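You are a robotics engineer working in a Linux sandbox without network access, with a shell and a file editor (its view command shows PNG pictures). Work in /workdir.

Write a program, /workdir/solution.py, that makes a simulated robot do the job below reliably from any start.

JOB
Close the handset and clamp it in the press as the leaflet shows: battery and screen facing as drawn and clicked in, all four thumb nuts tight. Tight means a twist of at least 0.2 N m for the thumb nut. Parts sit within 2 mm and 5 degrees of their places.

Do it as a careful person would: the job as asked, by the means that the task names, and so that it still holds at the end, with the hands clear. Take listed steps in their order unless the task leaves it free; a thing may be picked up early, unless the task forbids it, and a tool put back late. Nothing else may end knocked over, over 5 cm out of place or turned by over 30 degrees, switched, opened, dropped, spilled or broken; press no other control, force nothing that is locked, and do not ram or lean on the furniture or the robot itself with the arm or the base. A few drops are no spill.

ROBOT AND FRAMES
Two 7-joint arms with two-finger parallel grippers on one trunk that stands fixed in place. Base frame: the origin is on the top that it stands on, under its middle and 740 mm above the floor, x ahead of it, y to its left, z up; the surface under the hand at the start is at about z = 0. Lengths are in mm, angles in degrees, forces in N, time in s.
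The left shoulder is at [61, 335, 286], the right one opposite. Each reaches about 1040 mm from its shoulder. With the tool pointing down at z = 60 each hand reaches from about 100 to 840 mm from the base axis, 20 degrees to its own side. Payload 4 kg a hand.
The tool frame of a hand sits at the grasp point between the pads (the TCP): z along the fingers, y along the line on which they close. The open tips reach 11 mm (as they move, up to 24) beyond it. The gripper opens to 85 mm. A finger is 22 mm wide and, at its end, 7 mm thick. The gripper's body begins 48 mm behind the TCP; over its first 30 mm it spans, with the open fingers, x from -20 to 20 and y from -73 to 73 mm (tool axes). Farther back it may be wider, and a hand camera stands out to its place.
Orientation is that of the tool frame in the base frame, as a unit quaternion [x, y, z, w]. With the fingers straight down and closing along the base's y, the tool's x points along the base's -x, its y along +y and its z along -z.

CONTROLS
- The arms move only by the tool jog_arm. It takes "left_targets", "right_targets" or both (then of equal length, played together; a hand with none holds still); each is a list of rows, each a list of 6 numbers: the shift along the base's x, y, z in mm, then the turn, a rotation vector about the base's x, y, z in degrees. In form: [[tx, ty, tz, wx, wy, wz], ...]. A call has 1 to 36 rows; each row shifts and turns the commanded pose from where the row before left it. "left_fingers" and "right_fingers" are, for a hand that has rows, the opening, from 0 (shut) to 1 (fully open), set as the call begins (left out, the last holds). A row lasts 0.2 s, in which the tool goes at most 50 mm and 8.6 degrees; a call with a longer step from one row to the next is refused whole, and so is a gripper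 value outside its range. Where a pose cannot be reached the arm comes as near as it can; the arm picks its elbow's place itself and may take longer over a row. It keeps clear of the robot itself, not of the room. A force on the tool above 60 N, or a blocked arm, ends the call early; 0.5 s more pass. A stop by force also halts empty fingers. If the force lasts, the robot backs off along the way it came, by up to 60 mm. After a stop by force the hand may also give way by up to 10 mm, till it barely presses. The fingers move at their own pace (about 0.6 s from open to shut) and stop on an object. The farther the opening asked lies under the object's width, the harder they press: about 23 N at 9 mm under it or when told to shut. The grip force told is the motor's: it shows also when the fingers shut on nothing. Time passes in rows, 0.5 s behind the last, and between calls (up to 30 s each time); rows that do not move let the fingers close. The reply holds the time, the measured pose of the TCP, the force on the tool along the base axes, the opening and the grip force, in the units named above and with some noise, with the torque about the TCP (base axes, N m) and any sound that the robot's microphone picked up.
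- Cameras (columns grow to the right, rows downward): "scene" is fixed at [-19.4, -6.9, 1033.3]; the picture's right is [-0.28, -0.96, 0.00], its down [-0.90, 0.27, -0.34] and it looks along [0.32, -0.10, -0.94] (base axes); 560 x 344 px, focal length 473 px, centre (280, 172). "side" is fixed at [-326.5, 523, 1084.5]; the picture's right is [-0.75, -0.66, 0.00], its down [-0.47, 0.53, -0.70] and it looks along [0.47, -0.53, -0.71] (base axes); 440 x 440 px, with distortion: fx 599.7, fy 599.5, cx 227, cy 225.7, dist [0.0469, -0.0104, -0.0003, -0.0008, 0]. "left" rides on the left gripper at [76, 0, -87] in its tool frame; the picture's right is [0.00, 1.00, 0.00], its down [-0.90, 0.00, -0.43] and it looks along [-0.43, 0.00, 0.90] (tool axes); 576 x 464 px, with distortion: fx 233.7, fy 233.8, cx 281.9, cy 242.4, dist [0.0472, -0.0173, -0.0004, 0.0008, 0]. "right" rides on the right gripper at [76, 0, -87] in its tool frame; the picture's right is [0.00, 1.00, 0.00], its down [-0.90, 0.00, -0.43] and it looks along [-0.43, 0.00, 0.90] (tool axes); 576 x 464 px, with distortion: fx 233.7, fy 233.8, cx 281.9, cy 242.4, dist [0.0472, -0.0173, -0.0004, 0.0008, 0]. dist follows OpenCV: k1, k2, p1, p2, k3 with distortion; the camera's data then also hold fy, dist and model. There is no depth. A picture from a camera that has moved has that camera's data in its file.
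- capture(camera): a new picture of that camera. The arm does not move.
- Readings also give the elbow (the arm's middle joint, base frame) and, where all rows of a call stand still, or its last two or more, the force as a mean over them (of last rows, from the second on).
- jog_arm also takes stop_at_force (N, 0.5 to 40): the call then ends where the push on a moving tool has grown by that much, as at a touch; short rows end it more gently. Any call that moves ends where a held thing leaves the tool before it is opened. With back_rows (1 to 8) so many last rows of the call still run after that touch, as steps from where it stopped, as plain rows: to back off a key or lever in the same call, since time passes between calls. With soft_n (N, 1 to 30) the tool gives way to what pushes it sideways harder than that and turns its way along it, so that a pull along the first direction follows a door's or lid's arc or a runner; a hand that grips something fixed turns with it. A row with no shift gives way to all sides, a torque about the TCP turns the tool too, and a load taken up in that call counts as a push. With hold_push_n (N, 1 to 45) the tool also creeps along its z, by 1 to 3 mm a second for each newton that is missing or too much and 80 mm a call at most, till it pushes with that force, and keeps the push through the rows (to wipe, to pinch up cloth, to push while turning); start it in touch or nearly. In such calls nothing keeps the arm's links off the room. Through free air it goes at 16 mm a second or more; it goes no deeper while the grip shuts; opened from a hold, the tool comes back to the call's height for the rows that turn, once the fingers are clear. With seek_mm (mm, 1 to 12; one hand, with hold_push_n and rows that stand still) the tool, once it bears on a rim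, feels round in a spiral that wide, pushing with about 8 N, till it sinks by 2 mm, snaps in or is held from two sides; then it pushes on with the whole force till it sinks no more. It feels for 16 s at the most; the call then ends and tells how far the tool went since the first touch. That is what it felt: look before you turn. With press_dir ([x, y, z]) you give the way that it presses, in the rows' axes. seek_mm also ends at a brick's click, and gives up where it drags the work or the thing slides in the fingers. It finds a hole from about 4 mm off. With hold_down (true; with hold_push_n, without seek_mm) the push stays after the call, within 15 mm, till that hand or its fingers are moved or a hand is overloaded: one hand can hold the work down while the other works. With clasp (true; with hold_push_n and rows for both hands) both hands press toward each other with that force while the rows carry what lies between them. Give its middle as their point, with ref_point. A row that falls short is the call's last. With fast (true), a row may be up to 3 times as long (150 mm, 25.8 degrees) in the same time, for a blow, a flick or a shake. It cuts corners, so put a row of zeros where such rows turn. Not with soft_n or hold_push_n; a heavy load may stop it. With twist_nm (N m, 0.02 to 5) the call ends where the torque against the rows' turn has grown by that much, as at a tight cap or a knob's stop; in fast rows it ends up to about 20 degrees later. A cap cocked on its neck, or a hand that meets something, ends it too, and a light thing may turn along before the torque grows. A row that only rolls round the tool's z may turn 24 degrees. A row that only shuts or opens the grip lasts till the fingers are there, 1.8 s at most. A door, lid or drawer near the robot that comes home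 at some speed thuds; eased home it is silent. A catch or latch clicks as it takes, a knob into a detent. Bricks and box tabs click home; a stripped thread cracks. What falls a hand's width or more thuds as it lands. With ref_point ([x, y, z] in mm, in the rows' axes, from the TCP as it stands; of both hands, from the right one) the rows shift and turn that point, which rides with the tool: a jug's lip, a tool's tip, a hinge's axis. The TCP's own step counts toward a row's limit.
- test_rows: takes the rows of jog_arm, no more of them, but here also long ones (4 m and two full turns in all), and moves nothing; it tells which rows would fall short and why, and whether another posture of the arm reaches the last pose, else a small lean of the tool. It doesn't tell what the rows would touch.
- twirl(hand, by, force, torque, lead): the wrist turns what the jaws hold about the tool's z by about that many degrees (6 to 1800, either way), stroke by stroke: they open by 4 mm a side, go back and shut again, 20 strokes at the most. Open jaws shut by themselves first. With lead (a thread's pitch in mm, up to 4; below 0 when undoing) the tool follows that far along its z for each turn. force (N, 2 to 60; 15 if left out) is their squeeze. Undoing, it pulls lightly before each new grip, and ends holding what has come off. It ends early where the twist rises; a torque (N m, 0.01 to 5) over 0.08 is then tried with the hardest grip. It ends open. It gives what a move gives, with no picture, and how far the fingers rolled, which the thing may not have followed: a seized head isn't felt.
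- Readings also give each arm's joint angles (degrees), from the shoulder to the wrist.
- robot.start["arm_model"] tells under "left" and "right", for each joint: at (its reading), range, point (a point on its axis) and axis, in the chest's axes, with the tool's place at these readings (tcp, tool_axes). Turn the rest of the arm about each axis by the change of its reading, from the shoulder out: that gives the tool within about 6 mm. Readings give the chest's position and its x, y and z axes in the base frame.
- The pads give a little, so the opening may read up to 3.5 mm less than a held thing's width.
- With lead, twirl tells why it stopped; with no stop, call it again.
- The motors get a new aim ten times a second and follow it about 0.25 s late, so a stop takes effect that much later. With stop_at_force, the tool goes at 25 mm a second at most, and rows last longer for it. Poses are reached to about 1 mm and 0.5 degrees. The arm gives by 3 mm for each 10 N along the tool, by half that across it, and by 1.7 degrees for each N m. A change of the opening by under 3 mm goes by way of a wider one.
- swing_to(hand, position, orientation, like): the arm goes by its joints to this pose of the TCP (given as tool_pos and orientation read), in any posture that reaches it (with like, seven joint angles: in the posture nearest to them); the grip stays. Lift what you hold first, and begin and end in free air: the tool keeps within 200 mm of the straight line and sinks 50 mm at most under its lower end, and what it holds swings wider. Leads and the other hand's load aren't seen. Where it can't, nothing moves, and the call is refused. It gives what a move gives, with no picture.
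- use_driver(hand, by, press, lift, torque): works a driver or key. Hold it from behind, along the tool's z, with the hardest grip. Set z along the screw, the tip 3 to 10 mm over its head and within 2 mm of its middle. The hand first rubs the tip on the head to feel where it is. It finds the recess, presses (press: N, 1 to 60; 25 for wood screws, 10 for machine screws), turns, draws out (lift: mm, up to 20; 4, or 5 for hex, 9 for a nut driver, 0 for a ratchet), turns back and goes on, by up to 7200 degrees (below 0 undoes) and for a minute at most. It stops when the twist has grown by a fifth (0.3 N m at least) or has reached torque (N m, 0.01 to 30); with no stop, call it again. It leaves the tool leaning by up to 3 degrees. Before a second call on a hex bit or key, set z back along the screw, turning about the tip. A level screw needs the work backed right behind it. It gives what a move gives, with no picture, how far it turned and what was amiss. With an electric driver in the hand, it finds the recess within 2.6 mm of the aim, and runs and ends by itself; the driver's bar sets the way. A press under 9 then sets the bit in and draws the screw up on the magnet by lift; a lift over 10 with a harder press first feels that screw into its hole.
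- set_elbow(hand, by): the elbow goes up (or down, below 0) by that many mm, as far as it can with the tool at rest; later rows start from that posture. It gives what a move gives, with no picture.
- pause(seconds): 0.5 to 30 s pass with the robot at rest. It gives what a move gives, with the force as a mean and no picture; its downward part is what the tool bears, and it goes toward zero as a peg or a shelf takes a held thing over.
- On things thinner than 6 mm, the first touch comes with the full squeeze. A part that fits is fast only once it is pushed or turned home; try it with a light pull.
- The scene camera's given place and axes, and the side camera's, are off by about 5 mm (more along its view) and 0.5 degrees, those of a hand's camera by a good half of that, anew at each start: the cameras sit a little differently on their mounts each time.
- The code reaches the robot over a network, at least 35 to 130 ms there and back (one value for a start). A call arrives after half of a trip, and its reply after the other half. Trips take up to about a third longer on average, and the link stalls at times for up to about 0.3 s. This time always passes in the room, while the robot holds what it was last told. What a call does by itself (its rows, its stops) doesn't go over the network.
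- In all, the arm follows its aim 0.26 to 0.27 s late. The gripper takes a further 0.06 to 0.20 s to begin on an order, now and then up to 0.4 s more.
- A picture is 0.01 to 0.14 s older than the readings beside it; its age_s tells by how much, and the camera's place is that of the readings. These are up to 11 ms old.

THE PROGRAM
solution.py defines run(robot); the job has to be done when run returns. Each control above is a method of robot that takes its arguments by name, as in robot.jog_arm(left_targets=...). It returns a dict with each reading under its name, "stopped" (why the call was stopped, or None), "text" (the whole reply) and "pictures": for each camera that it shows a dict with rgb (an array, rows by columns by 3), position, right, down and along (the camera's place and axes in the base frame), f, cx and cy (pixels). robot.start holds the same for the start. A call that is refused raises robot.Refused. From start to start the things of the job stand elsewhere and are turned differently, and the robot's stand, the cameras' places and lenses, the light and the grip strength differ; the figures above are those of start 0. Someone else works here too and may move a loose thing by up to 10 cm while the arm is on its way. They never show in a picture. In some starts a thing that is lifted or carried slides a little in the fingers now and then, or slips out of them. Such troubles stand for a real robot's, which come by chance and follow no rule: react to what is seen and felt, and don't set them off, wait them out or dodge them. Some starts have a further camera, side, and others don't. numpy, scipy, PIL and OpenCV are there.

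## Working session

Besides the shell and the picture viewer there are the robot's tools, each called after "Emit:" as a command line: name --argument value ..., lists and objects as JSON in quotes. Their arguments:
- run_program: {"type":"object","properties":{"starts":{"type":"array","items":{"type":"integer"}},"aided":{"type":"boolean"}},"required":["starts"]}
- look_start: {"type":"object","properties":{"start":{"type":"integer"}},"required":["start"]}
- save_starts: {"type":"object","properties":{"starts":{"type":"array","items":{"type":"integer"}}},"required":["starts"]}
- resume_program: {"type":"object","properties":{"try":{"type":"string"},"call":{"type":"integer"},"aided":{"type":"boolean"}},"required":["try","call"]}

Start 0 reads:
clock: 0.0
left_tool_pos: [538.6, 72.1, 289.0]
left_orientation: [0.0, 1.0, 0.0, 0.0]
left_contact_force: [0.5, 0.3, 0.2]
left_ft_torque: [0.01, 0.04, 0.0]
left_finger_gap: 85.1
left_grasp_force: 0.1
left_joint angles: [14.8, 36.1, -27.1, 62.9, 15.6, 84.3, 141.1]
left_elbow: [299.8, 273.8, 627.4]
right_tool_pos: [535.4, -454.5, 288.2]
right_orientation: [-0.001, 1.0, 0.0, 0.001]
right_contact_force: [0.8, 0.7, 0.2]
right_ft_torque: [0.04, 0.0, 0.0]
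right_finger_gap: 85.3
right_grasp_force: 0.1
right_joint angles: [16.0, 32.0, 53.6, 77.7, -25.5, 82.7, -143.6]
right_elbow: [281.0, -276.8, 638.3]
chest position: [0.1, 0.0, 285.8]
chest axes: [[1.0, 0.0004, 0.0], [-0.0004, 1.0, 0.0], [0.0, 0.0, 1.0]]
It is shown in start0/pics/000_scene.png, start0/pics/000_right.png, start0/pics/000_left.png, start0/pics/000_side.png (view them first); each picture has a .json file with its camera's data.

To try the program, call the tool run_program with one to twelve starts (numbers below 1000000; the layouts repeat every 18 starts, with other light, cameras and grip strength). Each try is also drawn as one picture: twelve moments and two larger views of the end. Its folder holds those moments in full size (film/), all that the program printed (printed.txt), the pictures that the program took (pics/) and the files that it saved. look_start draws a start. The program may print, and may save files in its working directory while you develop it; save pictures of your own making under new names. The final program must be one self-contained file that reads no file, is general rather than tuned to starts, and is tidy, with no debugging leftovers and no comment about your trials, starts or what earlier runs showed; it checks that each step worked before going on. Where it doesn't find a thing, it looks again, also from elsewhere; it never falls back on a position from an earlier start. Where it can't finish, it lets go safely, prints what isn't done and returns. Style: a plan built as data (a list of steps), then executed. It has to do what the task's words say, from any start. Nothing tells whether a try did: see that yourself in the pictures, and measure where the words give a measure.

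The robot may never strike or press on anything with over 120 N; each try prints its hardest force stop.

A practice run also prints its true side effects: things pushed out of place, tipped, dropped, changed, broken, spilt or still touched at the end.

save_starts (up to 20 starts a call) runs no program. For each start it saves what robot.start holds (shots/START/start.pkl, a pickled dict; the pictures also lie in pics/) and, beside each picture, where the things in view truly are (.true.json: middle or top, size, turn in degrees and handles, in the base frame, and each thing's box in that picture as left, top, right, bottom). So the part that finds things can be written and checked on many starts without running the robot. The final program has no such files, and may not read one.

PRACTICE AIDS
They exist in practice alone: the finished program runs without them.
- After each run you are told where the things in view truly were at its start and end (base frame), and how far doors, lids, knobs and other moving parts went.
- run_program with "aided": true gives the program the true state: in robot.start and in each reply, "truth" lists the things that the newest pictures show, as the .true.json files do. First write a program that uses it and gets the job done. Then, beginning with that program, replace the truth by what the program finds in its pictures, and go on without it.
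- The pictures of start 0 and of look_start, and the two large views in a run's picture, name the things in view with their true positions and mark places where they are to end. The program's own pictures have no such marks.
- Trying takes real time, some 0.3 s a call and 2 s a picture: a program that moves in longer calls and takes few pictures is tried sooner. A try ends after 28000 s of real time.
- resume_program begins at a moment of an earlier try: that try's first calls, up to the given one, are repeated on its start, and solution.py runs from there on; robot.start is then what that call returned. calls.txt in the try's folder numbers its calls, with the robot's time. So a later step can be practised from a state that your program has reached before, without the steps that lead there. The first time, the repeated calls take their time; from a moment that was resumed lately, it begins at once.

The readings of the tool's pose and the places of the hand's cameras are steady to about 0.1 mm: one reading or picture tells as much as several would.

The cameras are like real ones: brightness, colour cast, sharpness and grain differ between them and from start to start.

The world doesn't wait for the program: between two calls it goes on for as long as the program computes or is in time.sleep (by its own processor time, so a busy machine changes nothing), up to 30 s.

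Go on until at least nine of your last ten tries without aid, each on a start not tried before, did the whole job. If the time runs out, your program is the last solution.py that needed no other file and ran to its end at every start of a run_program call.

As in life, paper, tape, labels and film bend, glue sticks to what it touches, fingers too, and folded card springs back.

```bash
cd /workdir; ls -laR . | head -50; cat start0/pics/*.json; nproc; free -g
```

```text
.:
total 16
drwxr-xr-x  4 agent agent 4096 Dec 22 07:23 .
drwxr-xr-x 22 root  root  4096 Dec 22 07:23 ..
drwxr-xr-x  2 agent agent 4096 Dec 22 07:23 pics
drwxr-xr-x  3 agent agent 4096 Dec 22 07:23 start0

./pics:
total 8
drwxr-xr-x 2 agent agent 4096 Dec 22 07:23 .
drwxr-xr-x 4 agent agent 4096 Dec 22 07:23 ..

./start0:
total 12
drwxr-xr-x 3 agent agent 4096 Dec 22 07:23 .
drwxr-xr-x 4 agent agent 4096 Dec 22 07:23 ..
drwxr-xr-x 2 agent agent 4096 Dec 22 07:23 pics

./start0/pics:
total 1240
drwxr-xr-x 2 agent agent   4096 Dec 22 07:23 .
drwxr-xr-x 3 agent agent   4096 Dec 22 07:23 ..
-rw-r--r-- 1 agent agent    270 Jan  1  1970 000_left.json
-rw-r--r-- 1 agent agent 366395 Jan  1  1970 000_left.png
-rw-r--r-- 1 agent agent    268 Jan  1  1970 000_right.json
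-rw-r--r-- 1 agent agent 290178 Jan  1  1970 000_right.png
-rw-r--r-- 1 agent agent    194 Jan  1  1970 000_scene.json
-rw-r--r-- 1 agent agent 286393 Jan  1  1970 000_scene.png
-rw-r--r-- 1 agent agent    278 Jan  1  1970 000_side.json
-rw-r--r-- 1 agent agent 295254 Jan  1  1970 000_side.png
{"position": [462.1, 72.4, 375.6], "right": [-0.0017, 1.0, 0.0004], "down": [0.9025, 0.0013, 0.4308], "along": [0.4308, 0.0011, -0.9025], "f": 233.7, "cx": 281.9, "cy": 242.4, "fy": 233.8, "dist": [0.0472, -0.0173, -0.0004, 0.0008, 0], "model": "radial", "age_s": 0.109}{"position": [458.7, -454.7, 374.8], "right": [-0.0024, 1.0, 0.0], "down": [0.9019, 0.0021, 0.4321], "along": [0.4321, 0.001, -0.9019], "f": 233.7, "cx": 281.9, "cy": 242.4, "fy": 233.8, "dist": [0.0472, -0.0173, -0.0004, 0.0008, 0], "model": "radial", "age_s": 0.094}{"position": [-19.4, -6.9, 1033.3], "right": [-0.283, -0.9591, 0.0], "down": [-0.9027, 0.2663, -0.3378], "along": [0.324, -0.0956, -0.9412], "f": 472.6, "cx": 280.0, "cy": 172.0, "age_s": 0.094}{"position": [-326.5, 523.0, 1084.5], "right": [-0.7471, -0.6647, 0.0], "down": [-0.4717, 0.5301, -0.7046], "along": [0.4684, -0.5264, -0.7096], "f": 599.7, "cx": 227.0, "cy": 225.7, "fy": 599.5, "dist": [0.0469, -0.0104, -0.0003, -0.0008, 0], "model": "radial", "age_s": 0.119}2
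               total        used        free      shared  buff/cache   available
Mem:               3           0           3           0           0           3
Swap:              0           0           0
```

View /workdir/start0/pics/000_scene.png

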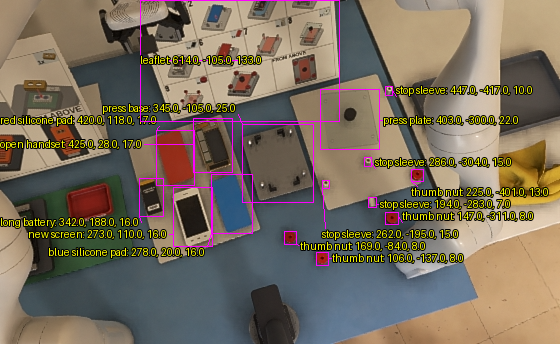

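View /workdir/start0/pics/000_right.png

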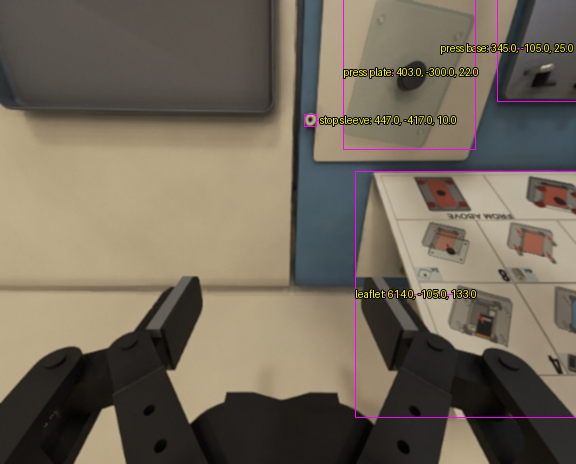

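View /workdir/start0/pics/000_left.png

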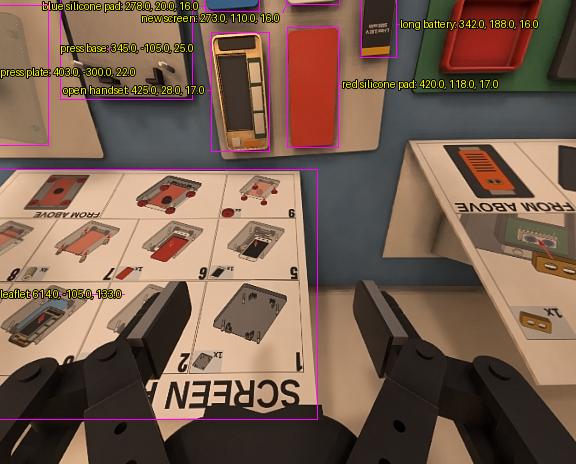

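View /workdir/start0/pics/000_side.png

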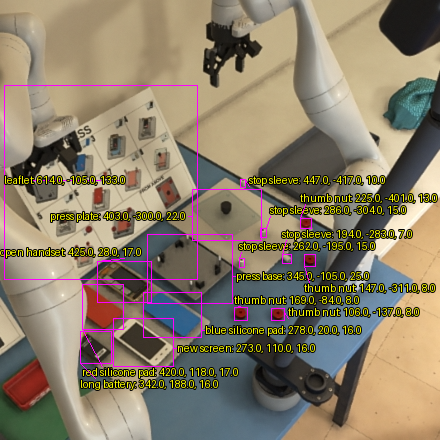

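Emit:
save_starts --starts '[0,1,2,3,4,5,6,7,8,9,10,11,12,13,14,15,16,17]'

```text
shots/0: start.pkl, pics/000_scene.true.json, pics/000_right.true.json, pics/000_left.true.json, pics/000_side.true.json
shots/1: start.pkl, pics/000_scene.true.json, pics/000_right.true.json, pics/000_left.true.json, pics/000_side.true.json
shots/2: start.pkl, pics/000_scene.true.json, pics/000_right.true.json, pics/000_left.true.json, pics/000_side.true.json
shots/3: start.pkl, pics/000_scene.true.json, pics/000_right.true.json, pics/000_left.true.json, pics/000_side.true.json
shots/4: start.pkl, pics/000_scene.true.json, pics/000_right.true.json, pics/000_left.true.json, pics/000_side.true.json
shots/5: start.pkl, pics/000_scene.true.json, pics/000_right.true.json, pics/000_left.true.json, pics/000_side.true.json
shots/6: start.pkl, pics/000_scene.true.json, pics/000_right.true.json, pics/000_left.true.json, pics/000_side.true.json
shots/7: start.pkl, pics/000_scene.true.json, pics/000_right.true.json, pics/000_left.true.json, pics/000_side.true.json
shots/8: start.pkl, pics/000_scene.true.json, pics/000_right.true.json, pics/000_left.true.json, pics/000_side.true.json
shots/9: start.pkl, pics/000_scene.true.json, pics/000_right.true.json, pics/000_left.true.json, pics/000_side.true.json
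shots/10: start.pkl, pics/000_scene.true.json, pics/000_right.true.json, pics/000_left.true.json, pics/000_side.true.json
shots/11: start.pkl, pics/000_scene.true.json, pics/000_right.true.json, pics/000_left.true.json, pics/000_side.true.json
shots/12: start.pkl, pics/000_scene.true.json, pics/000_right.true.json, pics/000_left.true.json, pics/000_side.true.json
shots/13: start.pkl, pics/000_scene.true.json, pics/000_right.true.json, pics/000_left.true.json, pics/000_side.true.json
shots/14: start.pkl, pics/000_scene.true.json, pics/000_right.true.json, pics/000_left.true.json, pics/000_side.true.json
shots/15: start.pkl, pics/000_scene.true.json, pics/000_right.true.json, pics/000_left.true.json, pics/000_side.true.json
shots/16: start.pkl, pics/000_scene.true.json, pics/000_right.true.json, pics/000_left.true.json, pics/000_side.true.json
shots/17: start.pkl, pics/000_scene.true.json, pics/000_right.true.json, pics/000_left.true.json, pics/000_side.true.json
```

```bash
cd /workdir; ls -R shots | head -40; cat shots/0/pics/*scene.true.json; python3 -c "
import pickle
d=pickle.load(open('shots/0/start.pkl','rb'))
for k,v in d.items():
    if k!='pictures': print(k,':',v)
print({k:list(v.keys()) for k,v in d['pictures'].items()})
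"; python3 -V; pip list 2>/dev/null
```

```text
shots:
0
1
10
11
12
13
14
15
16
17
2
3
4
5
6
7
8
9

shots/0:
pics
start.pkl

shots/0/pics:
000_left.json
000_left.png
000_left.true.json
000_right.json
000_right.png
000_right.true.json
000_scene.json
000_scene.png
000_scene.true.json
000_side.json
000_side.png
000_side.true.json

shots/1:
pics
{"time_s": 0.0, "things": [{"name": "press base", "centre": [345.0, -105.0, 25.0], "size": [128.0, 160.0, 50.0], "yaw": -90.0, "tilt": 0, "foot_top_z": [0.0, 50.0], "box": [242, 124, 313, 202]}, {"name": "blue silicone pad", "centre": [278.0, 20.0, 16.0], "size": [59.0, 124.0, 4.0], "yaw": -87.0, "tilt": 0, "foot_top_z": [14.0, 18.0], "box": [211, 174, 252, 233]}, {"name": "red silicone pad", "centre": [420.0, 118.0, 17.0], "size": [59.0, 124.0, 5.0], "yaw": -87.0, "tilt": 0, "foot_top_z": [14.0, 19.0], "box": [156, 130, 194, 185]}, {"name": "open handset", "centre": [425.0, 28.0, 17.0], "size": [59.0, 124.0, 7.0], "yaw": -87.0, "tilt": 0, "foot_top_z": [14.0, 21.0], "box": [193, 118, 232, 172]}, {"name": "press plate", "centre": [403.0, -300.0, 22.0], "size": [118.0, 144.0, 34.0], "yaw": -99.0, "tilt": 0, "foot_top_z": [5.0, 39.0], "box": [320, 89, 379, 149]}, {"name": "stop sleeve", "centre": [262.0, -195.0, 15.0], "size": [14.0, 14.0, 19.0], "yaw": -117.0, "tilt": 0, "foot_top_z": [5.0, 24.0], "box": [322, 180, 329, 188]}, {"name": "stop sleeve", "centre": [194.0, -283.0, 7.0], "size": [14.0, 14.0, 19.0], "yaw": 82.0, "tilt": 90, "foot_top_z": [-3.0, 16.0], "box": [368, 197, 376, 207]}, {"name": "stop sleeve", "centre": [286.0, -304.0, 15.0], "size": [14.0, 14.0, 19.0], "yaw": 47.0, "tilt": 0, "foot_top_z": [5.0, 24.0], "box": [364, 157, 371, 166]}, {"name": "stop sleeve", "centre": [447.0, -417.0, 10.0], "size": [14.0, 14.0, 19.0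], "yaw": -161.0, "tilt": 0, "foot_top_z": [0.0, 19.0], "box": [385, 86, 392, 95]}, {"name": "long battery", "centre": [342.0, 188.0, 16.0], "size": [33.0, 80.0, 4.0], "yaw": -87.0, "tilt": 0, "foot_top_z": [14.0, 18.0], "box": [139, 178, 163, 216]}, {"name": "new screen", "centre": [273.0, 110.0, 16.0], "size": [59.0, 124.0, 4.0], "yaw": -87.0, "tilt": 0, "foot_top_z": [14.0, 18.0], "box": [173, 187, 212, 246]}, {"name": "thumb nut", "centre": [225.0, -401.0, 13.0], "size": [26.0, 26.0, 15.0], "yaw": 144.0, "tilt": 0, "foot_top_z": [5.0, 20.0], "box": [411, 169, 423, 181]}, {"name": "thumb nut", "centre": [106.0, -137.0, 8.0], "size": [26.0, 26.0, 15.0], "yaw": -44.0, "tilt": 0, "foot_top_z": [0.0, 15.0], "box": [316, 252, 328, 265]}, {"name": "thumb nut", "centre": [169.0, -84.0, 8.0], "size": [26.0, 26.0, 15.0], "yaw": 9.0, "tilt": 0, "foot_top_z": [0.0, 15.0], "box": [284, 231, 296, 244]}, {"name": "thumb nut", "centre": [147.0, -311.0, 8.0], "size": [26.0, 26.0, 15.0], "yaw": 63.0, "tilt": 0, "foot_top_z": [0.0, 15.0], "box": [385, 212, 398, 224]}, {"name": "leaflet", "centre": [614.0, -105.0, 133.0], "size": [420.0, 193.0, 265.0], "yaw": -90.0, "tilt": 0, "foot_top_z": [0.0, 265.0], "box": [140, 0, 339, 121]}]}stopped : None
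text : clock: 0.0
left_tool_pos: [538.6, 72.1, 289.0]
left_orientation: [0.0, 1.0, 0.0, 0.0]
left_contact_force: [0.5, 0.3, 0.2]
left_ft_torque: [0.01, 0.04, 0.0]
left_finger_gap: 85.1
left_grasp_force: 0.1
left_joint angles: [14.8, 36.1, -27.1, 62.9, 15.6, 84.3, 141.1]
left_elbow: [299.8, 273.8, 627.4]
right_tool_pos: [535.4, -454.5, 288.2]
right_orientation: [-0.001, 1.0, 0.0, 0.001]
right_contact_force: [0.8, 0.7, 0.2]
right_ft_torque: [0.04, 0.0, 0.0]
right_finger_gap: 85.3
right_grasp_force: 0.1
right_joint angles: [16.0, 32.0, 53.6, 77.7, -25.5, 82.7, -143.6]
right_elbow: [281.0, -276.8, 638.3]
chest position: [0.1, 0.0, 285.8]
chest axes: [[1.0, 0.0004, 0.0], [-0.0004, 1.0, 0.0], [0.0, 0.0, 1.0]]
clock : 0.0
left_tool_pos : [538.6, 72.1, 289.0]
left_orientation : [0.0, 1.0, 0.0, 0.0]
left_contact_force : [0.5, 0.3, 0.2]
left_ft_torque : [0.01, 0.04, 0.0]
left_finger_gap : 85.1
left_grasp_force : 0.1
left_joint angles : [14.8, 36.1, -27.1, 62.9, 15.6, 84.3, 141.1]
left_elbow : [299.8, 273.8, 627.4]
right_tool_pos : [535.4, -454.5, 288.2]
right_orientation : [-0.001, 1.0, 0.0, 0.001]
right_contact_force : [0.8, 0.7, 0.2]
right_ft_torque : [0.04, 0.0, 0.0]
right_finger_gap : 85.3
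right_grasp_force : 0.1
right_joint angles : [16.0, 32.0, 53.6, 77.7, -25.5, 82.7, -143.6]
right_elbow : [281.0, -276.8, 638.3]
chest position : [0.1, 0.0, 285.8]
chest axes : [[1.0, 0.0004, 0.0], [-0.0004, 1.0, 0.0], [0.0, 0.0, 1.0]]
arm_model : {'left': {'at': [14.8, 36.09, -27.08, 62.9, 15.64, 84.34, 141.15], 'range': [[-175.0, 175.0], [-126.0, 126.0], [-175.0, 175.0], [2.0, 145.0], [-175.0, 175.0], [-117.0, 117.0], [-175.0, 175.0]], 'point': [[60.0, 330.0, -128.3], [61.4, 335.2, 0.0], [182.8, 309.7, 170.0], [298.9, 273.2, 341.8], [456.7, 138.2, 322.9], [538.7, 71.9, 312.5], [538.6, 71.8, 145.0]], 'axis': [[0.0, 0.0, -1.0], [0.2555, 0.9668, 0.0], [0.5695, -0.1505, 0.8081], [0.5832, 0.7668, -0.2682], [0.7751, -0.6241, -0.0987], [0.6271, 0.7789, 0.0], [0.0, 0.0001, -1.0]], 'slides': [False, False, False, False, False, False, False], 'tcp': [538.6, 71.8, 3.0], 'tool_axes': [[-1.0, -0.0003, 0.0], [-0.0003, 1.0, 0.0001], [0.0, 0.0001, -1.0]]}, 'right': {'at': [16.03, 31.97, 53.57, 77.65, -25.46, 82.71, -143.58], 'range': [[-175.0, 175.0], [-126.0, 126.0], [-175.0, 175.0], [2.0, 145.0], [-175.0, 175.0], [-117.0, 117.0], [-175.0, 175.0]], 'point': [[60.0, -330.0, -128.3], [61.5, -335.2, 0.0], [170.3, -310.5, 178.5], [280.5, -274.9, 354.2], [450.2, -392.7, 325.3], [534.9, -454.9, 312.0], [535.2, -454.8, 144.5]], 'axis': [[0.0, 0.0, 1.0], [-0.2762, 0.9611, 0.0], [-0.5089, -0.1462, -0.8483], [0.492, 0.7592, -0.4261], [-0.7988, 0.5883, 0.1257], [0.593, 0.8052, 0.0005], [-0.0012, 0.0003, 1.0]], 'slides': [False, False, False, False, False, False, False], 'tcp': [535.4, -454.8, 2.5], 'tool_axes': [[-1.0, -0.0008, -0.0012], [-0.0008, 1.0, -0.0003], [0.0012, -0.0003, -1.0]]}}
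{'scene': ['position', 'right', 'down', 'along', 'f', 'cx', 'cy', 'age_s', 'rgb'], 'right': ['position', 'right', 'down', 'along', 'f', 'cx', 'cy', 'fy', 'dist', 'model', 'age_s', 'rgb'], 'left': ['position', 'right', 'down', 'along', 'f', 'cx', 'cy', 'fy', 'dist', 'model', 'age_s', 'rgb'], 'side': ['position', 'right', 'down', 'along', 'f', 'cx', 'cy', 'fy', 'dist', 'model', 'age_s', 'rgb']}
Python 3.13.15
```

```bash
cd /workdir; python3 -c "
import cv2, scipy, numpy, PIL; print(cv2.__version__, scipy.__version__, numpy.__version__, PIL.__version__)
for m in ['sklearn','torch','matplotlib','skimage','numba']:
    try: __import__(m); print(m,'ok')
    except Exception as e: print(m,'no')
"; which gcc g++ cc; mkdir -p dev; cat > dev/mont.py <<'E'
import cv2, numpy as np, sys
def mont(files, cols, out, scale=1.0):
    ims=[cv2.imread(f) if isinstance(f,str) else f for f in files]
    ims=[cv2.resize(i,None,fx=scale,fy=scale,interpolation=cv2.INTER_CUBIC if scale>1 else cv2.INTER_AREA) for i in ims]
    h=max(i.shape[0] for i in ims); w=max(i.shape[1] for i in ims)
    rows=(len(ims)+cols-1)//cols
    M=np.zeros((rows*h,cols*w,3),np.uint8)
    for k,i in enumerate(ims):
        r,c=divmod(k,cols); M[r*h:r*h+i.shape[0],c*w:c*w+i.shape[1]]=i
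    cv2.imwrite(out,M)
if __name__=='__main__':
    mont(sys.argv[4:],int(sys.argv[2]),sys.argv[1],float(sys.argv[3]))
E
python3 dev/mont.py dev/a.png 3 1 $(for i in 0 1 2 3 4 5 6 7 8; do echo shots/$i/pics/000_scene.png; done); python3 dev/mont.py dev/b.png 3 1 $(for i in 9 10 11 12 13 14 15 16 17; do echo shots/$i/pics/000_scene.png; done)
```

```text
4.12.0 1.16.1 2.3.5 12.3.0
sklearn no
torch no
matplotlib no
skimage no
numba nowhich: no gcc in (/usr/local/sbin:/usr/local/bin:/usr/sbin:/usr/bin:/sbin:/bin)
which: no g++ in (/usr/local/sbin:/usr/local/bin:/usr/sbin:/usr/bin:/sbin:/bin)
which: no cc in (/usr/local/sbin:/usr/local/bin:/usr/sbin:/usr/bin:/sbin:/bin)
```

View /workdir/dev/a.png

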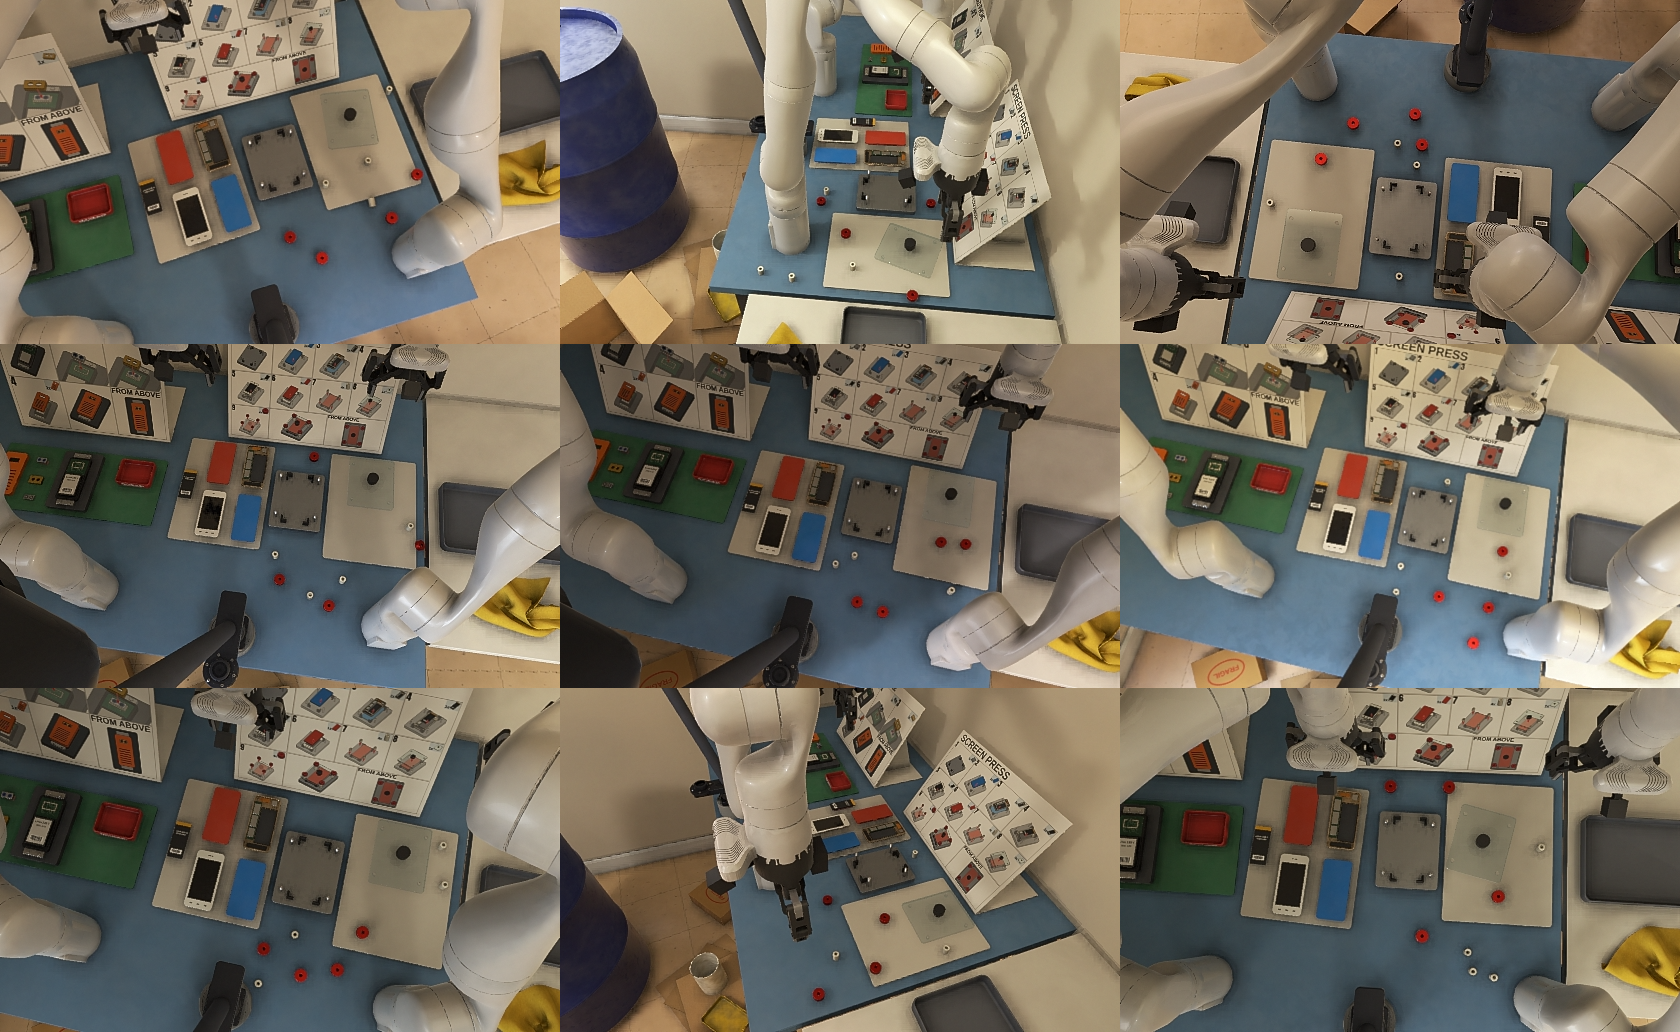

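View /workdir/dev/b.png

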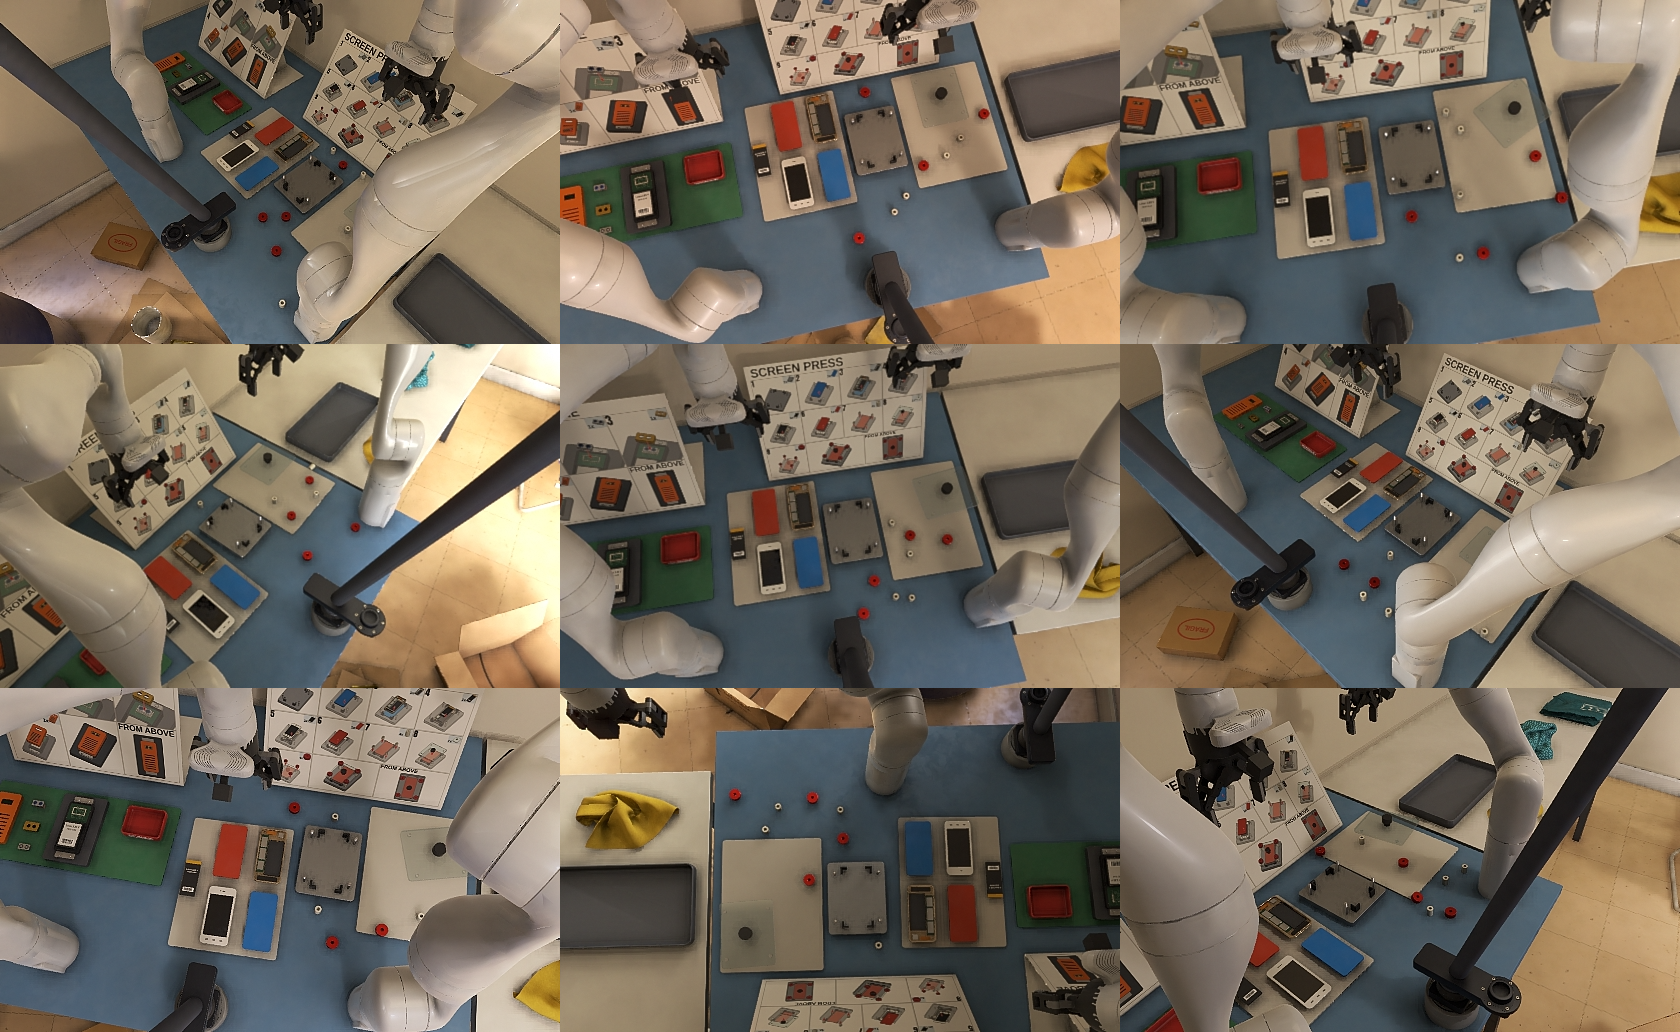

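```bash
cd /workdir; cat > dev/tab.py <<'E'
import json,glob,pickle,sys
for s in map(int,sys.argv[1:]):
    T={}
    for f in glob.glob(f'shots/{s}/pics/*.true.json'):
        for t in json.load(open(f))['things']:
            T[(t['name'],tuple(t['centre']))]=t
    d=pickle.load(open(f'shots/{s}/start.pkl','rb'))
    print('==',s,d['left_tool_pos'],d['left_orientation'],d['right_tool_pos'],d['right_orientation'],list(d['pictures']), d['chest position'], d['arm_model']['left']['point'][0], d['arm_model']['right']['point'][0])
    print('   '+' | '.join(f"{k[0].replace('silicone ','')} {int(k[1][0])},{int(k[1][1])},{int(k[1][2])} y{int(t['yaw'])}"+(f" t{t['tilt']}" if t['tilt'] else '') for k,t in sorted(T.items())))
E
python3 dev/tab.py $(seq 0 17)
```

```text
== 0 [538.6, 72.1, 289.0] [0.0, 1.0, 0.0, 0.0] [535.4, -454.5, 288.2] [-0.001, 1.0, 0.0, 0.001] ['scene', 'right', 'left', 'side'] [0.1, 0.0, 285.8] [60.0, 330.0, -128.3] [60.0, -330.0, -128.3]
   blue pad 278,20,16 y-87 | leaflet 614,-105,133 y-90 | long battery 342,188,16 y-87 | new screen 273,110,16 y-87 | open handset 425,28,17 y-87 | press base 345,-105,25 y-90 | press plate 403,-300,22 y-99 | red pad 420,118,17 y-87 | stop sleeve 194,-283,7 y82 t90 | stop sleeve 262,-195,15 y-117 | stop sleeve 286,-304,15 y47 | stop sleeve 447,-417,10 y-161 | thumb nut 106,-137,8 y-44 | thumb nut 147,-311,8 y63 | thumb nut 169,-84,8 y9 | thumb nut 225,-401,13 y144
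== 1 [376.2, -3.8, 256.4] [0.0, 1.0, 0.0, 0.0] [395.6, -460.2, 291.6] [0.0, 1.0, 0.0, 0.0] ['scene', 'right', 'left', 'side'] [0.0, 0.1, 285.9] [60.0, 330.0, -128.3] [60.0, -330.0, -128.3]
   blue pad 140,-22,16 y-89 | leaflet 564,-155,133 y-90 | long battery 210,144,16 y-89 | new screen 138,68,16 y-89 | open handset 287,-20,17 y-89 | press base 295,-155,25 y-90 | press plate 357,-336,22 y-109 | red pad 285,70,17 y-89 | stop sleeve 3,-433,10 y-37 | stop sleeve 80,-445,10 y-30 | stop sleeve 129,-162,10 y15 | stop sleeve 221,-403,15 y93 | thumb nut 119,-200,8 y176 | thumb nut 196,-306,13 y46 | thumb nut 364,-465,8 y108 t4 | thumb nut 417,-179,8 y-142
== 2 [459.1, 23.2, 247.1] [0.0, 1.0, 0.0, 0.0] [498.6, -373.7, 312.8] [-0.001, 1.0, 0.0, 0.001] ['scene', 'right', 'left', 'side'] [-0.0, 0.2, 285.8] [60.0, 330.0, -128.3] [60.0, -330.0, -128.3]
   blue pad 280,15,16 y-90 | leaflet 614,-105,133 y-90 | long battery 353,180,16 y-90 | new screen 280,105,16 y-90 | open handset 427,15,17 y-90 | press base 345,-105,25 y-90 | press plate 423,-290,22 y-90 | red pad 427,105,17 y-90 | stop sleeve 188,-134,10 y162 | stop sleeve 231,-89,10 y86 | stop sleeve 345,-384,15 y-23 | stop sleeve 465,-101,10 y-85 | thumb nut 117,-103,8 y-161 | thumb nut 152,-236,8 y83 | thumb nut 185,-82,8 y17 | thumb nut 240,-293,13 y-108
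== 3 [438.3, 139.3, 316.0] [-0.001, 1.0, -0.001, 0.001] [469.3, -274.5, 299.7] [0.0, 1.0, 0.0, 0.001] ['scene', 'right', 'left', 'side'] [0.1, 0.1, 285.7] [60.0, 330.0, -128.3] [60.0, -330.0, -128.3]
   blue pad 280,15,16 y-90 | leaflet 614,-105,133 y-90 | long battery 353,180,16 y-90 | new screen 280,105,16 y-90 | open handset 427,15,17 y-90 | press base 345,-105,25 y-90 | press plate 423,-290,22 y-90 | red pad 427,105,17 y-90 | stop sleeve 108,-162,10 y37 | stop sleeve 155,-233,10 y50 | stop sleeve 194,-69,10 y126 | stop sleeve 309,-389,15 y-144 | thumb nut 90,-207,8 y116 | thumb nut 136,-87,8 y127 | thumb nut 265,-414,10 y17 t37 | thumb nut 481,-135,8 y-51
== 4 [444.7, 116.8, 318.8] [0.0, 1.0, 0.0, 0.0] [454.3, -298.6, 296.2] [0.0, 1.0, 0.0, 0.0] ['scene', 'right', 'left', 'side'] [0.2, 0.1, 285.7] [60.0, 330.0, -128.3] [60.0, -330.0, -128.3]
   blue pad 239,31,16 y-89 | long battery 309,197,16 y-89 | new screen 237,121,16 y-89 | open handset 386,33,17 y-89 | parts board 353,-295,3 y-90 | press base 345,-105,25 y-90 | press plate 423,-290,22 y-90 | red pad 384,123,17 y-89 | stop sleeve 114,-391,10 y-77 | stop sleeve 184,-322,10 y92 | stop sleeve 187,-47,10 y-109 | stop sleeve 218,-87,10 y-148 | thumb nut 101,-176,8 y-21 | thumb nut 110,-115,8 y-92 | thumb nut 296,-284,13 y-8 | thumb nut 304,-343,13 y-162
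== 5 [416.5, 195.0, 338.7] [0.0, 1.0, 0.0, 0.0] [434.6, -150.9, 276.9] [0.0, 1.0, 0.001, 0.001] ['scene', 'right', 'left', 'side'] [-0.1, 0.1, 285.7] [60.0, 330.0, -128.3] [60.0, -330.0, -128.3]
   blue pad 226,69,16 y-88 | leaflet 564,-55,133 y-90 | long battery 295,236,16 y-88 | new screen 224,159,16 y-88 | open handset 373,73,17 y-88 | press base 295,-55,25 y-90 | press plate 373,-240,22 y-90 | red pad 371,163,17 y-88 | stop sleeve 98,-16,10 y-14 | stop sleeve 161,-13,10 y-117 | stop sleeve 195,-273,15 y61 | stop sleeve 408,-85,10 y-61 | thumb nut 21,-216,8 y-57 | thumb nut 109,-239,8 y-14 | thumb nut 109,-118,8 y86 | thumb nut 252,-253,13 y84
== 6 [456.0, 60.2, 260.6] [0.0, 1.0, 0.0, 0.0] [475.6, -408.3, 263.3] [0.0, 1.0, 0.001, 0.0] ['scene', 'right', 'left', 'side'] [-0.1, -0.1, 285.8] [60.0, 330.0, -128.3] [60.0, -330.0, -128.3]
   blue pad 230,15,16 y-90 | leaflet 567,-108,133 y-90 | long battery 303,180,16 y-90 | new screen 230,105,16 y-90 | open handset 377,15,17 y-90 | press base 295,-105,25 y-90 | press plate 373,-290,22 y-90 | red pad 377,105,17 y-90 | stop sleeve 50,-52,10 y142 | stop sleeve 159,-103,10 y167 | stop sleeve 327,-387,15 y-56 | stop sleeve 412,-373,15 y-28 | thumb nut 83,-132,8 y-138 | thumb nut 109,-201,8 y-159 | thumb nut 118,-48,8 y135 | thumb nut 193,-237,13 y-34
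== 7 [376.1, -9.4, 250.7] [0.0, 1.0, 0.0, 0.0] [62.6, -677.0, 321.2] [0.0, 1.0, 0.0, 0.0] ['scene', 'right', 'left', 'side'] [-0.0, -0.1, 285.8] [60.0, 330.0, -128.3] [60.0, -330.0, -128.3]
   blue pad 266,-274,16 y-89 | long battery 337,-109,16 y-89 | new screen 265,-184,16 y-89 | open handset 413,-273,17 y-89 | press base 345,-405,25 y-90 | press plate 423,-590,22 y-90 | red scrap tray 365,20,15 y-90 | red pad 412,-183,17 y-89 | stop sleeve 149,-615,10 y27 | stop sleeve 179,-344,10 y-5 | stop sleeve 392,-683,15 y116 | stop sleeve 465,-383,10 y91 | thumb nut 86,-688,8 y-174 | thumb nut 177,-459,8 y25 | thumb nut 222,-673,13 y114 | thumb nut 293,-560,13 y94
== 8 [454.8, 67.2, 244.2] [0.0, 1.0, 0.0, 0.0] [438.8, -320.6, 273.7] [0.0, 1.0, 0.0, 0.0] ['scene', 'right', 'left', 'side'] [-0.1, -0.1, 285.9] [60.0, 330.0, -128.3] [60.0, -330.0, -128.3]
   blue pad 253,91,16 y-93 | long battery 336,252,16 y-93 | new screen 259,181,16 y-93 | open handset 400,83,17 y-93 | parts board 331,159,7 y-93 | press base 345,-55,25 y-90 | press plate 370,-206,22 y77 | red pad 405,173,17 y-93 | stop sleeve 98,-241,10 y-19 | stop sleeve 108,-198,10 y-123 | stop sleeve 145,-186,10 y-32 | stop sleeve 367,-329,15 y-114 | thumb nut 171,-93,8 y27 | thumb nut 260,-244,13 y-174 | thumb nut 480,-9,8 y100 | thumb nut 485,-133,13 y114
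== 9 [431.1, 160.2, 327.8] [0.0, 1.0, 0.0, 0.0] [421.0, -185.3, 322.0] [0.0, 1.0, 0.001, 0.001] ['scene', 'right', 'left', 'side'] [0.1, -0.2, 285.6] [60.0, 330.0, -128.3] [60.0, -330.0, -128.3]
   blue pad 206,69,16 y-89 | leaflet 564,-55,133 y-90 | long battery 275,235,16 y-89 | new screen 204,159,16 y-89 | open handset 353,72,17 y-89 | press base 295,-55,25 y-90 | press plate 373,-240,22 y-90 | red pad 351,162,17 y-89 | stop sleeve 21,-255,10 y-77 | stop sleeve 269,-227,15 y69 | stop sleeve 432,-138,15 y107 | stop sleeve 437,-15,10 y-161 | thumb nut 94,-149,8 y176 | thumb nut 128,-52,8 y150 | thumb nut 176,-91,8 y-89 | thumb nut 419,-73,8 y-12
== 10 [462.1, 286.1, 287.3] [-0.001, 1.0, 0.0, 0.001] [440.8, -131.2, 321.2] [0.0, 1.0, 0.001, 0.001] ['scene', 'right', 'left', 'side'] [-0.0, -0.2, 286.1] [60.0, 330.0, -128.3] [60.0, -330.0, -128.3]
   blue pad 280,65,16 y-90 | leaflet 614,-55,133 y-90 | long battery 353,230,16 y-90 | new screen 280,155,16 y-90 | open handset 427,65,17 y-90 | press base 345,-55,25 y-90 | press plate 423,-240,22 y-90 | red pad 427,155,17 y-90 | stop sleeve 161,-57,10 y-142 | stop sleeve 193,-94,10 y41 | stop sleeve 268,-214,15 y-164 | stop sleeve 304,-260,15 y113 | thumb nut 119,39,8 y62 | thumb nut 256,-154,13 y88 | thumb nut 353,-336,13 y-125 | thumb nut 475,-58,8 y71
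== 11 [457.7, 42.2, 265.9] [-0.001, 1.0, 0.0, 0.0] [486.3, -395.3, 247.8] [0.0, 1.0, 0.001, 0.0] ['scene', 'right', 'left', 'side'] [-0.0, -0.1, 285.8] [60.0, 330.0, -128.3] [60.0, -330.0, -128.3]
   blue pad 240,23,16 y-90 | leaflet 614,-105,133 y-90 | long battery 314,188,16 y-90 | new screen 240,113,16 y-90 | open handset 387,22,17 y-90 | press base 345,-105,25 y-90 | press plate 417,-354,22 y28 | red pad 387,112,17 y-90 | stop sleeve 108,-168,10 y142 | stop sleeve 241,-195,15 y-75 | stop sleeve 390,-226,15 y57 | stop sleeve 438,-201,15 y88 | thumb nut 110,-220,8 y70 | thumb nut 202,-412,10 y-138 t26 | thumb nut 211,-84,8 y-36 | thumb nut 302,-379,13 y-82
== 12 [451.6, 86.4, 241.2] [0.0, 1.0, 0.0, 0.0] [382.0, -256.1, 346.3] [0.0, 1.0, 0.0, 0.001] ['scene', 'right', 'left', 'side'] [0.0, 0.0, 285.8] [60.0, 330.0, -128.3] [60.0, -330.0, -128.3]
   blue pad 231,83,16 y-94 | leaflet 614,-55,133 y-90 | long battery 315,243,16 y-94 | new screen 237,173,16 y-94 | open handset 378,73,17 y-94 | press base 345,-55,25 y-90 | press plate 419,-302,22 y-180 | red pad 384,163,17 y-94 | stop sleeve 225,-279,15 y107 | stop sleeve 298,-368,7 y178 t90 | stop sleeve 311,-191,15 y104 | stop sleeve 476,-56,10 y130 | thumb nut 77,-250,8 y20 | thumb nut 134,-98,8 y89 | thumb nut 240,-175,13 y7 | thumb nut 271,-314,13 y57
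== 13 [430.3, 161.8, 295.3] [0.0, 1.0, 0.0, 0.0] [496.7, -221.3, 300.4] [0.0, 1.0, 0.001, 0.001] ['scene', 'right', 'left', 'side'] [0.0, -0.0, 285.7] [60.0, 330.0, -128.3] [60.0, -330.0, -128.3]
   blue pad 230,65,16 y-90 | leaflet 567,-71,133 y-90 | long battery 303,230,16 y-90 | new screen 230,155,16 y-90 | open handset 377,65,17 y-90 | press base 295,-55,25 y-90 | press plate 361,-313,22 y8 | red pad 377,155,17 y-90 | stop sleeve 105,-164,10 y103 | stop sleeve 114,-128,10 y147 | stop sleeve 209,-183,15 y42 | stop sleeve 296,-156,15 y108 | thumb nut 88,-46,8 y47 | thumb nut 159,-85,8 y-46 | thumb nut 232,-284,13 y-155 | thumb nut 257,-195,13 y-73
== 14 [367.9, 79.0, 322.9] [-0.001, 1.0, 0.0, 0.0] [444.2, -313.3, 311.8] [0.0, 1.0, 0.0, 0.0] ['scene', 'right', 'left', 'side'] [0.1, -0.1, 285.7] [60.0, 330.0, -128.3] [60.0, -330.0, -128.3]
   blue pad 274,23,16 y-91 | long battery 348,188,16 y-91 | new screen 275,113,16 y-91 | open handset 421,22,17 y-91 | parts board 347,95,7 y-91 | press base 345,-105,25 y-90 | press plate 389,-300,22 y0 | red pad 422,112,17 y-91 | stop sleeve 98,-138,10 y26 | stop sleeve 106,-206,10 y140 | stop sleeve 204,-389,15 y-121 | stop sleeve 218,-109,10 y7 | thumb nut 127,-44,8 y53 | thumb nut 139,-132,8 y-26 | thumb nut 228,-252,13 y11 | thumb nut 298,-337,13 y-140
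== 15 [375.6, -21.3, 276.8] [0.0, 1.0, 0.0, 0.0] [398.9, -483.6, 326.4] [0.0, 1.0, 0.001, 0.0] ['scene', 'right', 'left', 'side'] [-0.1, 0.1, 285.7] [60.0, 330.0, -128.3] [60.0, -330.0, -128.3]
   blue pad 190,-81,16 y-88 | long battery 256,87,16 y-88 | new screen 186,9,16 y-88 | open handset 336,-76,17 y-88 | parts board 260,-6,7 y-88 | press base 345,-205,25 y-90 | press plate 409,-436,22 y-165 | red pad 333,14,17 y-88 | stop sleeve 134,-443,10 y-42 | stop sleeve 236,-197,10 y31 | stop sleeve 257,-411,15 y-7 | stop sleeve 455,-203,10 y-61 | thumb nut 122,-396,8 y59 | thumb nut 172,-236,8 y146 | thumb nut 215,-334,13 y176 | thumb nut 463,-108,8 y54
== 16 [536.7, -85.1, 292.2] [-0.001, 1.0, 0.0, 0.0] [64.9, -801.7, 277.0] [0.0, 1.0, 0.0, 0.0] ['scene', 'right', 'left', 'side'] [0.2, -0.0, 286.0] [60.0, 330.0, -128.3] [60.0, -330.0, -128.3]Traceback (most recent call last):
  File "/workdir/dev/tab.py", line 9, in <module>
    print('   '+' | '.join(f"{k[0].replace('silicone ','')} {int(k[1][0])},{int(k[1][1])},{int(k[1][2])} y{int(t['yaw'])}"+(f" t{t['tilt']}" if t['tilt'] else '') for k,t in sorted(T.items())))
                ~~~~~~~~~~^^^^^^^^^^^^^^^^^^^^^^^^^^^^^^^^^^^^^^^^^^^^^^^^^^^^^^^^^^^^^^^^^^^^^^^^^^^^^^^^^^^^^^^^^^^^^^^^^^^^^^^^^^^^^^^^^^^^^^^^^^^^^^^^^^^^^^^^^^^^^^^^^^^^^^^^^^^^^^^^^^^^^^
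  File "/workdir/dev/tab.py", line 9, in <genexpr>
    print('   '+' | '.join(f"{k[0].replace('silicone ','')} {int(k[1][0])},{int(k[1][1])},{int(k[1][2])} y{int(t['yaw'])}"+(f" t{t['tilt']}" if t['tilt'] else '') for k,t in sorted(T.items())))
                                                                                                               ~^^^^^^^
KeyError: 'yaw'
```

```bash
cd /workdir; sed -i "s/y{int(t\['yaw'\])}/y{int(t.get('yaw',999))}/; s/if t\['tilt'\]/if t.get('tilt')/" dev/tab.py; python3 dev/tab.py 16 17; python3 - <<'E'
import json,glob
seen={}
for f in glob.glob('shots/*/pics/*.true.json'):
    for t in json.load(open(f))['things']:
        seen.setdefault(t['name'],t)
for k,v in seen.items(): print(v)
E
```

```text
== 16 [536.7, -85.1, 292.2] [-0.001, 1.0, 0.0, 0.0] [64.9, -801.7, 277.0] [0.0, 1.0, 0.0, 0.0] ['scene', 'right', 'left', 'side'] [0.2, -0.0, 286.0] [60.0, 330.0, -128.3] [60.0, -330.0, -128.3]
   blue pad 237,-261,16 y-91 | long battery 313,-97,16 y-91 | new screen 239,-171,16 y-91 | open handset 384,-264,17 y-91 | press base 345,-405,25 y-90 | press plate 418,-648,22 y93 | red pad 386,-174,17 y-91 | stop sleeve 132,-579,10 y-157 | stop sleeve 143,-436,10 y88 | stop sleeve 185,-608,10 y-86 | stop sleeve 451,-361,10 y92 | thumb nut 99,-679,8 y-4 | thumb nut 111,-500,8 y114 | thumb nut 210,-432,8 y-59 | thumb nut 303,-510,13 y33 | yellow polishing cloth 137,-954,14 y999
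== 17 [364.5, 92.5, 348.3] [0.0, 1.0, 0.0, 0.0] [527.5, -433.9, 251.2] [-0.001, 1.0, 0.0, 0.001] ['scene', 'right', 'left', 'side'] [-0.0, -0.2, 285.6] [60.0, 330.0, -128.3] [60.0, -330.0, -128.3]
   blue pad 253,39,16 y-94 | long battery 338,198,16 y-94 | new screen 259,129,16 y-94 | open handset 400,28,17 y-94 | parts board 353,-295,3 y-90 | press base 345,-105,25 y-90 | press plate 411,-375,22 y100 | red pad 406,118,17 y-94 | stop sleeve 151,-171,10 y70 | stop sleeve 154,-338,10 y-8 | stop sleeve 171,-275,10 y-125 | stop sleeve 424,-280,15 y142 | thumb nut 111,-193,8 y94 | thumb nut 197,-188,10 y161 t24 | thumb nut 286,-268,13 y-104 | thumb nut 483,-185,13 y118
{'name': 'press base', 'centre': [345.0, -105.0, 25.0], 'size': [128.0, 160.0, 50.0], 'yaw': -90.0, 'tilt': 0, 'foot_top_z': [0.0, 50.0], 'box': [202, 218, 284, 280]}
{'name': 'blue silicone pad', 'centre': [280.0, 15.0, 16.0], 'size': [59.0, 124.0, 4.0], 'yaw': -90.0, 'tilt': 0, 'foot_top_z': [14.0, 18.0], 'box': [190, 194, 247, 217]}
{'name': 'red silicone pad', 'centre': [427.0, 105.0, 17.0], 'size': [59.0, 124.0, 5.0], 'yaw': -90.0, 'tilt': 0, 'foot_top_z': [14.0, 19.0], 'box': [259, 173, 313, 194]}
{'name': 'open handset', 'centre': [427.0, 15.0, 17.0], 'size': [59.0, 124.0, 7.0], 'yaw': -90.0, 'tilt': 0, 'foot_top_z': [14.0, 21.0], 'box': [256, 198, 314, 222]}
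{'name': 'press plate', 'centre': [423.0, -290.0, 22.0], 'size': [118.0, 144.0, 34.0], 'yaw': -90.0, 'tilt': 0, 'foot_top_z': [5.0, 39.0], 'box': [237, 301, 323, 369]}
{'name': 'stop sleeve', 'centre': [309.0, -389.0, 15.0], 'size': [14.0, 14.0, 19.0], 'yaw': -144.0, 'tilt': 0, 'foot_top_z': [5.0, 24.0], 'box': [204, 372, 213, 385]}
{'name': 'long battery', 'centre': [353.0, 180.0, 16.0], 'size': [33.0, 80.0, 4.0], 'yaw': -90.0, 'tilt': 0, 'foot_top_z': [14.0, 18.0], 'box': [240, 156, 273, 168]}
{'name': 'new screen', 'centre': [280.0, 105.0, 16.0], 'size': [59.0, 124.0, 4.0], 'yaw': -90.0, 'tilt': 0, 'foot_top_z': [14.0, 18.0], 'box': [197, 169, 251, 189]}
{'name': 'thumb nut', 'centre': [136.0, -87.0, 8.0], 'size': [26.0, 26.0, 15.0], 'yaw': 127.0, 'tilt': 0, 'foot_top_z': [0.0, 15.0], 'box': [140, 230, 153, 242]}
{'name': 'leaflet', 'centre': [614.0, -105.0, 133.0], 'size': [420.0, 193.0, 265.0], 'yaw': -90.0, 'tilt': 0, 'foot_top_z': [0.0, 265.0], 'box': [324, 92, 455, 366]}
{'name': 'parts board', 'centre': [331.0, 159.0, 7.0], 'size': [230.0, 296.0, 14.0], 'yaw': -93.0, 'tilt': 0, 'foot_top_z': [0.0, 14.0], 'box': [134, 207, 285, 261]}
{'name': 'red scrap tray', 'centre': [365.0, 20.0, 15.0], 'size': [90.0, 70.0, 20.0], 'yaw': -90.0, 'tilt': 0, 'foot_top_z': [5.0, 25.0], 'box': [208, 144, 234, 167]}
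{'name': 'yellow polishing cloth', 'centre': [137.0, -954.0, 14.0], 'corners': [[127.0, -810.0, 8.0], [104.0, -1025.0, 17.0], [219.0, -1009.0, 30.0], [194.0, -864.0, 4.0]], 'top_z': 43.0, 'own_corners': [[160.0, -939.0, 1.0], [153.0, -1043.0, 1.0], [219.0, -1009.0, 30.0], [139.0, -811.0, 1.0]], 'lies_open': 0.29, 'box': [355, 182, 409, 222]}
```

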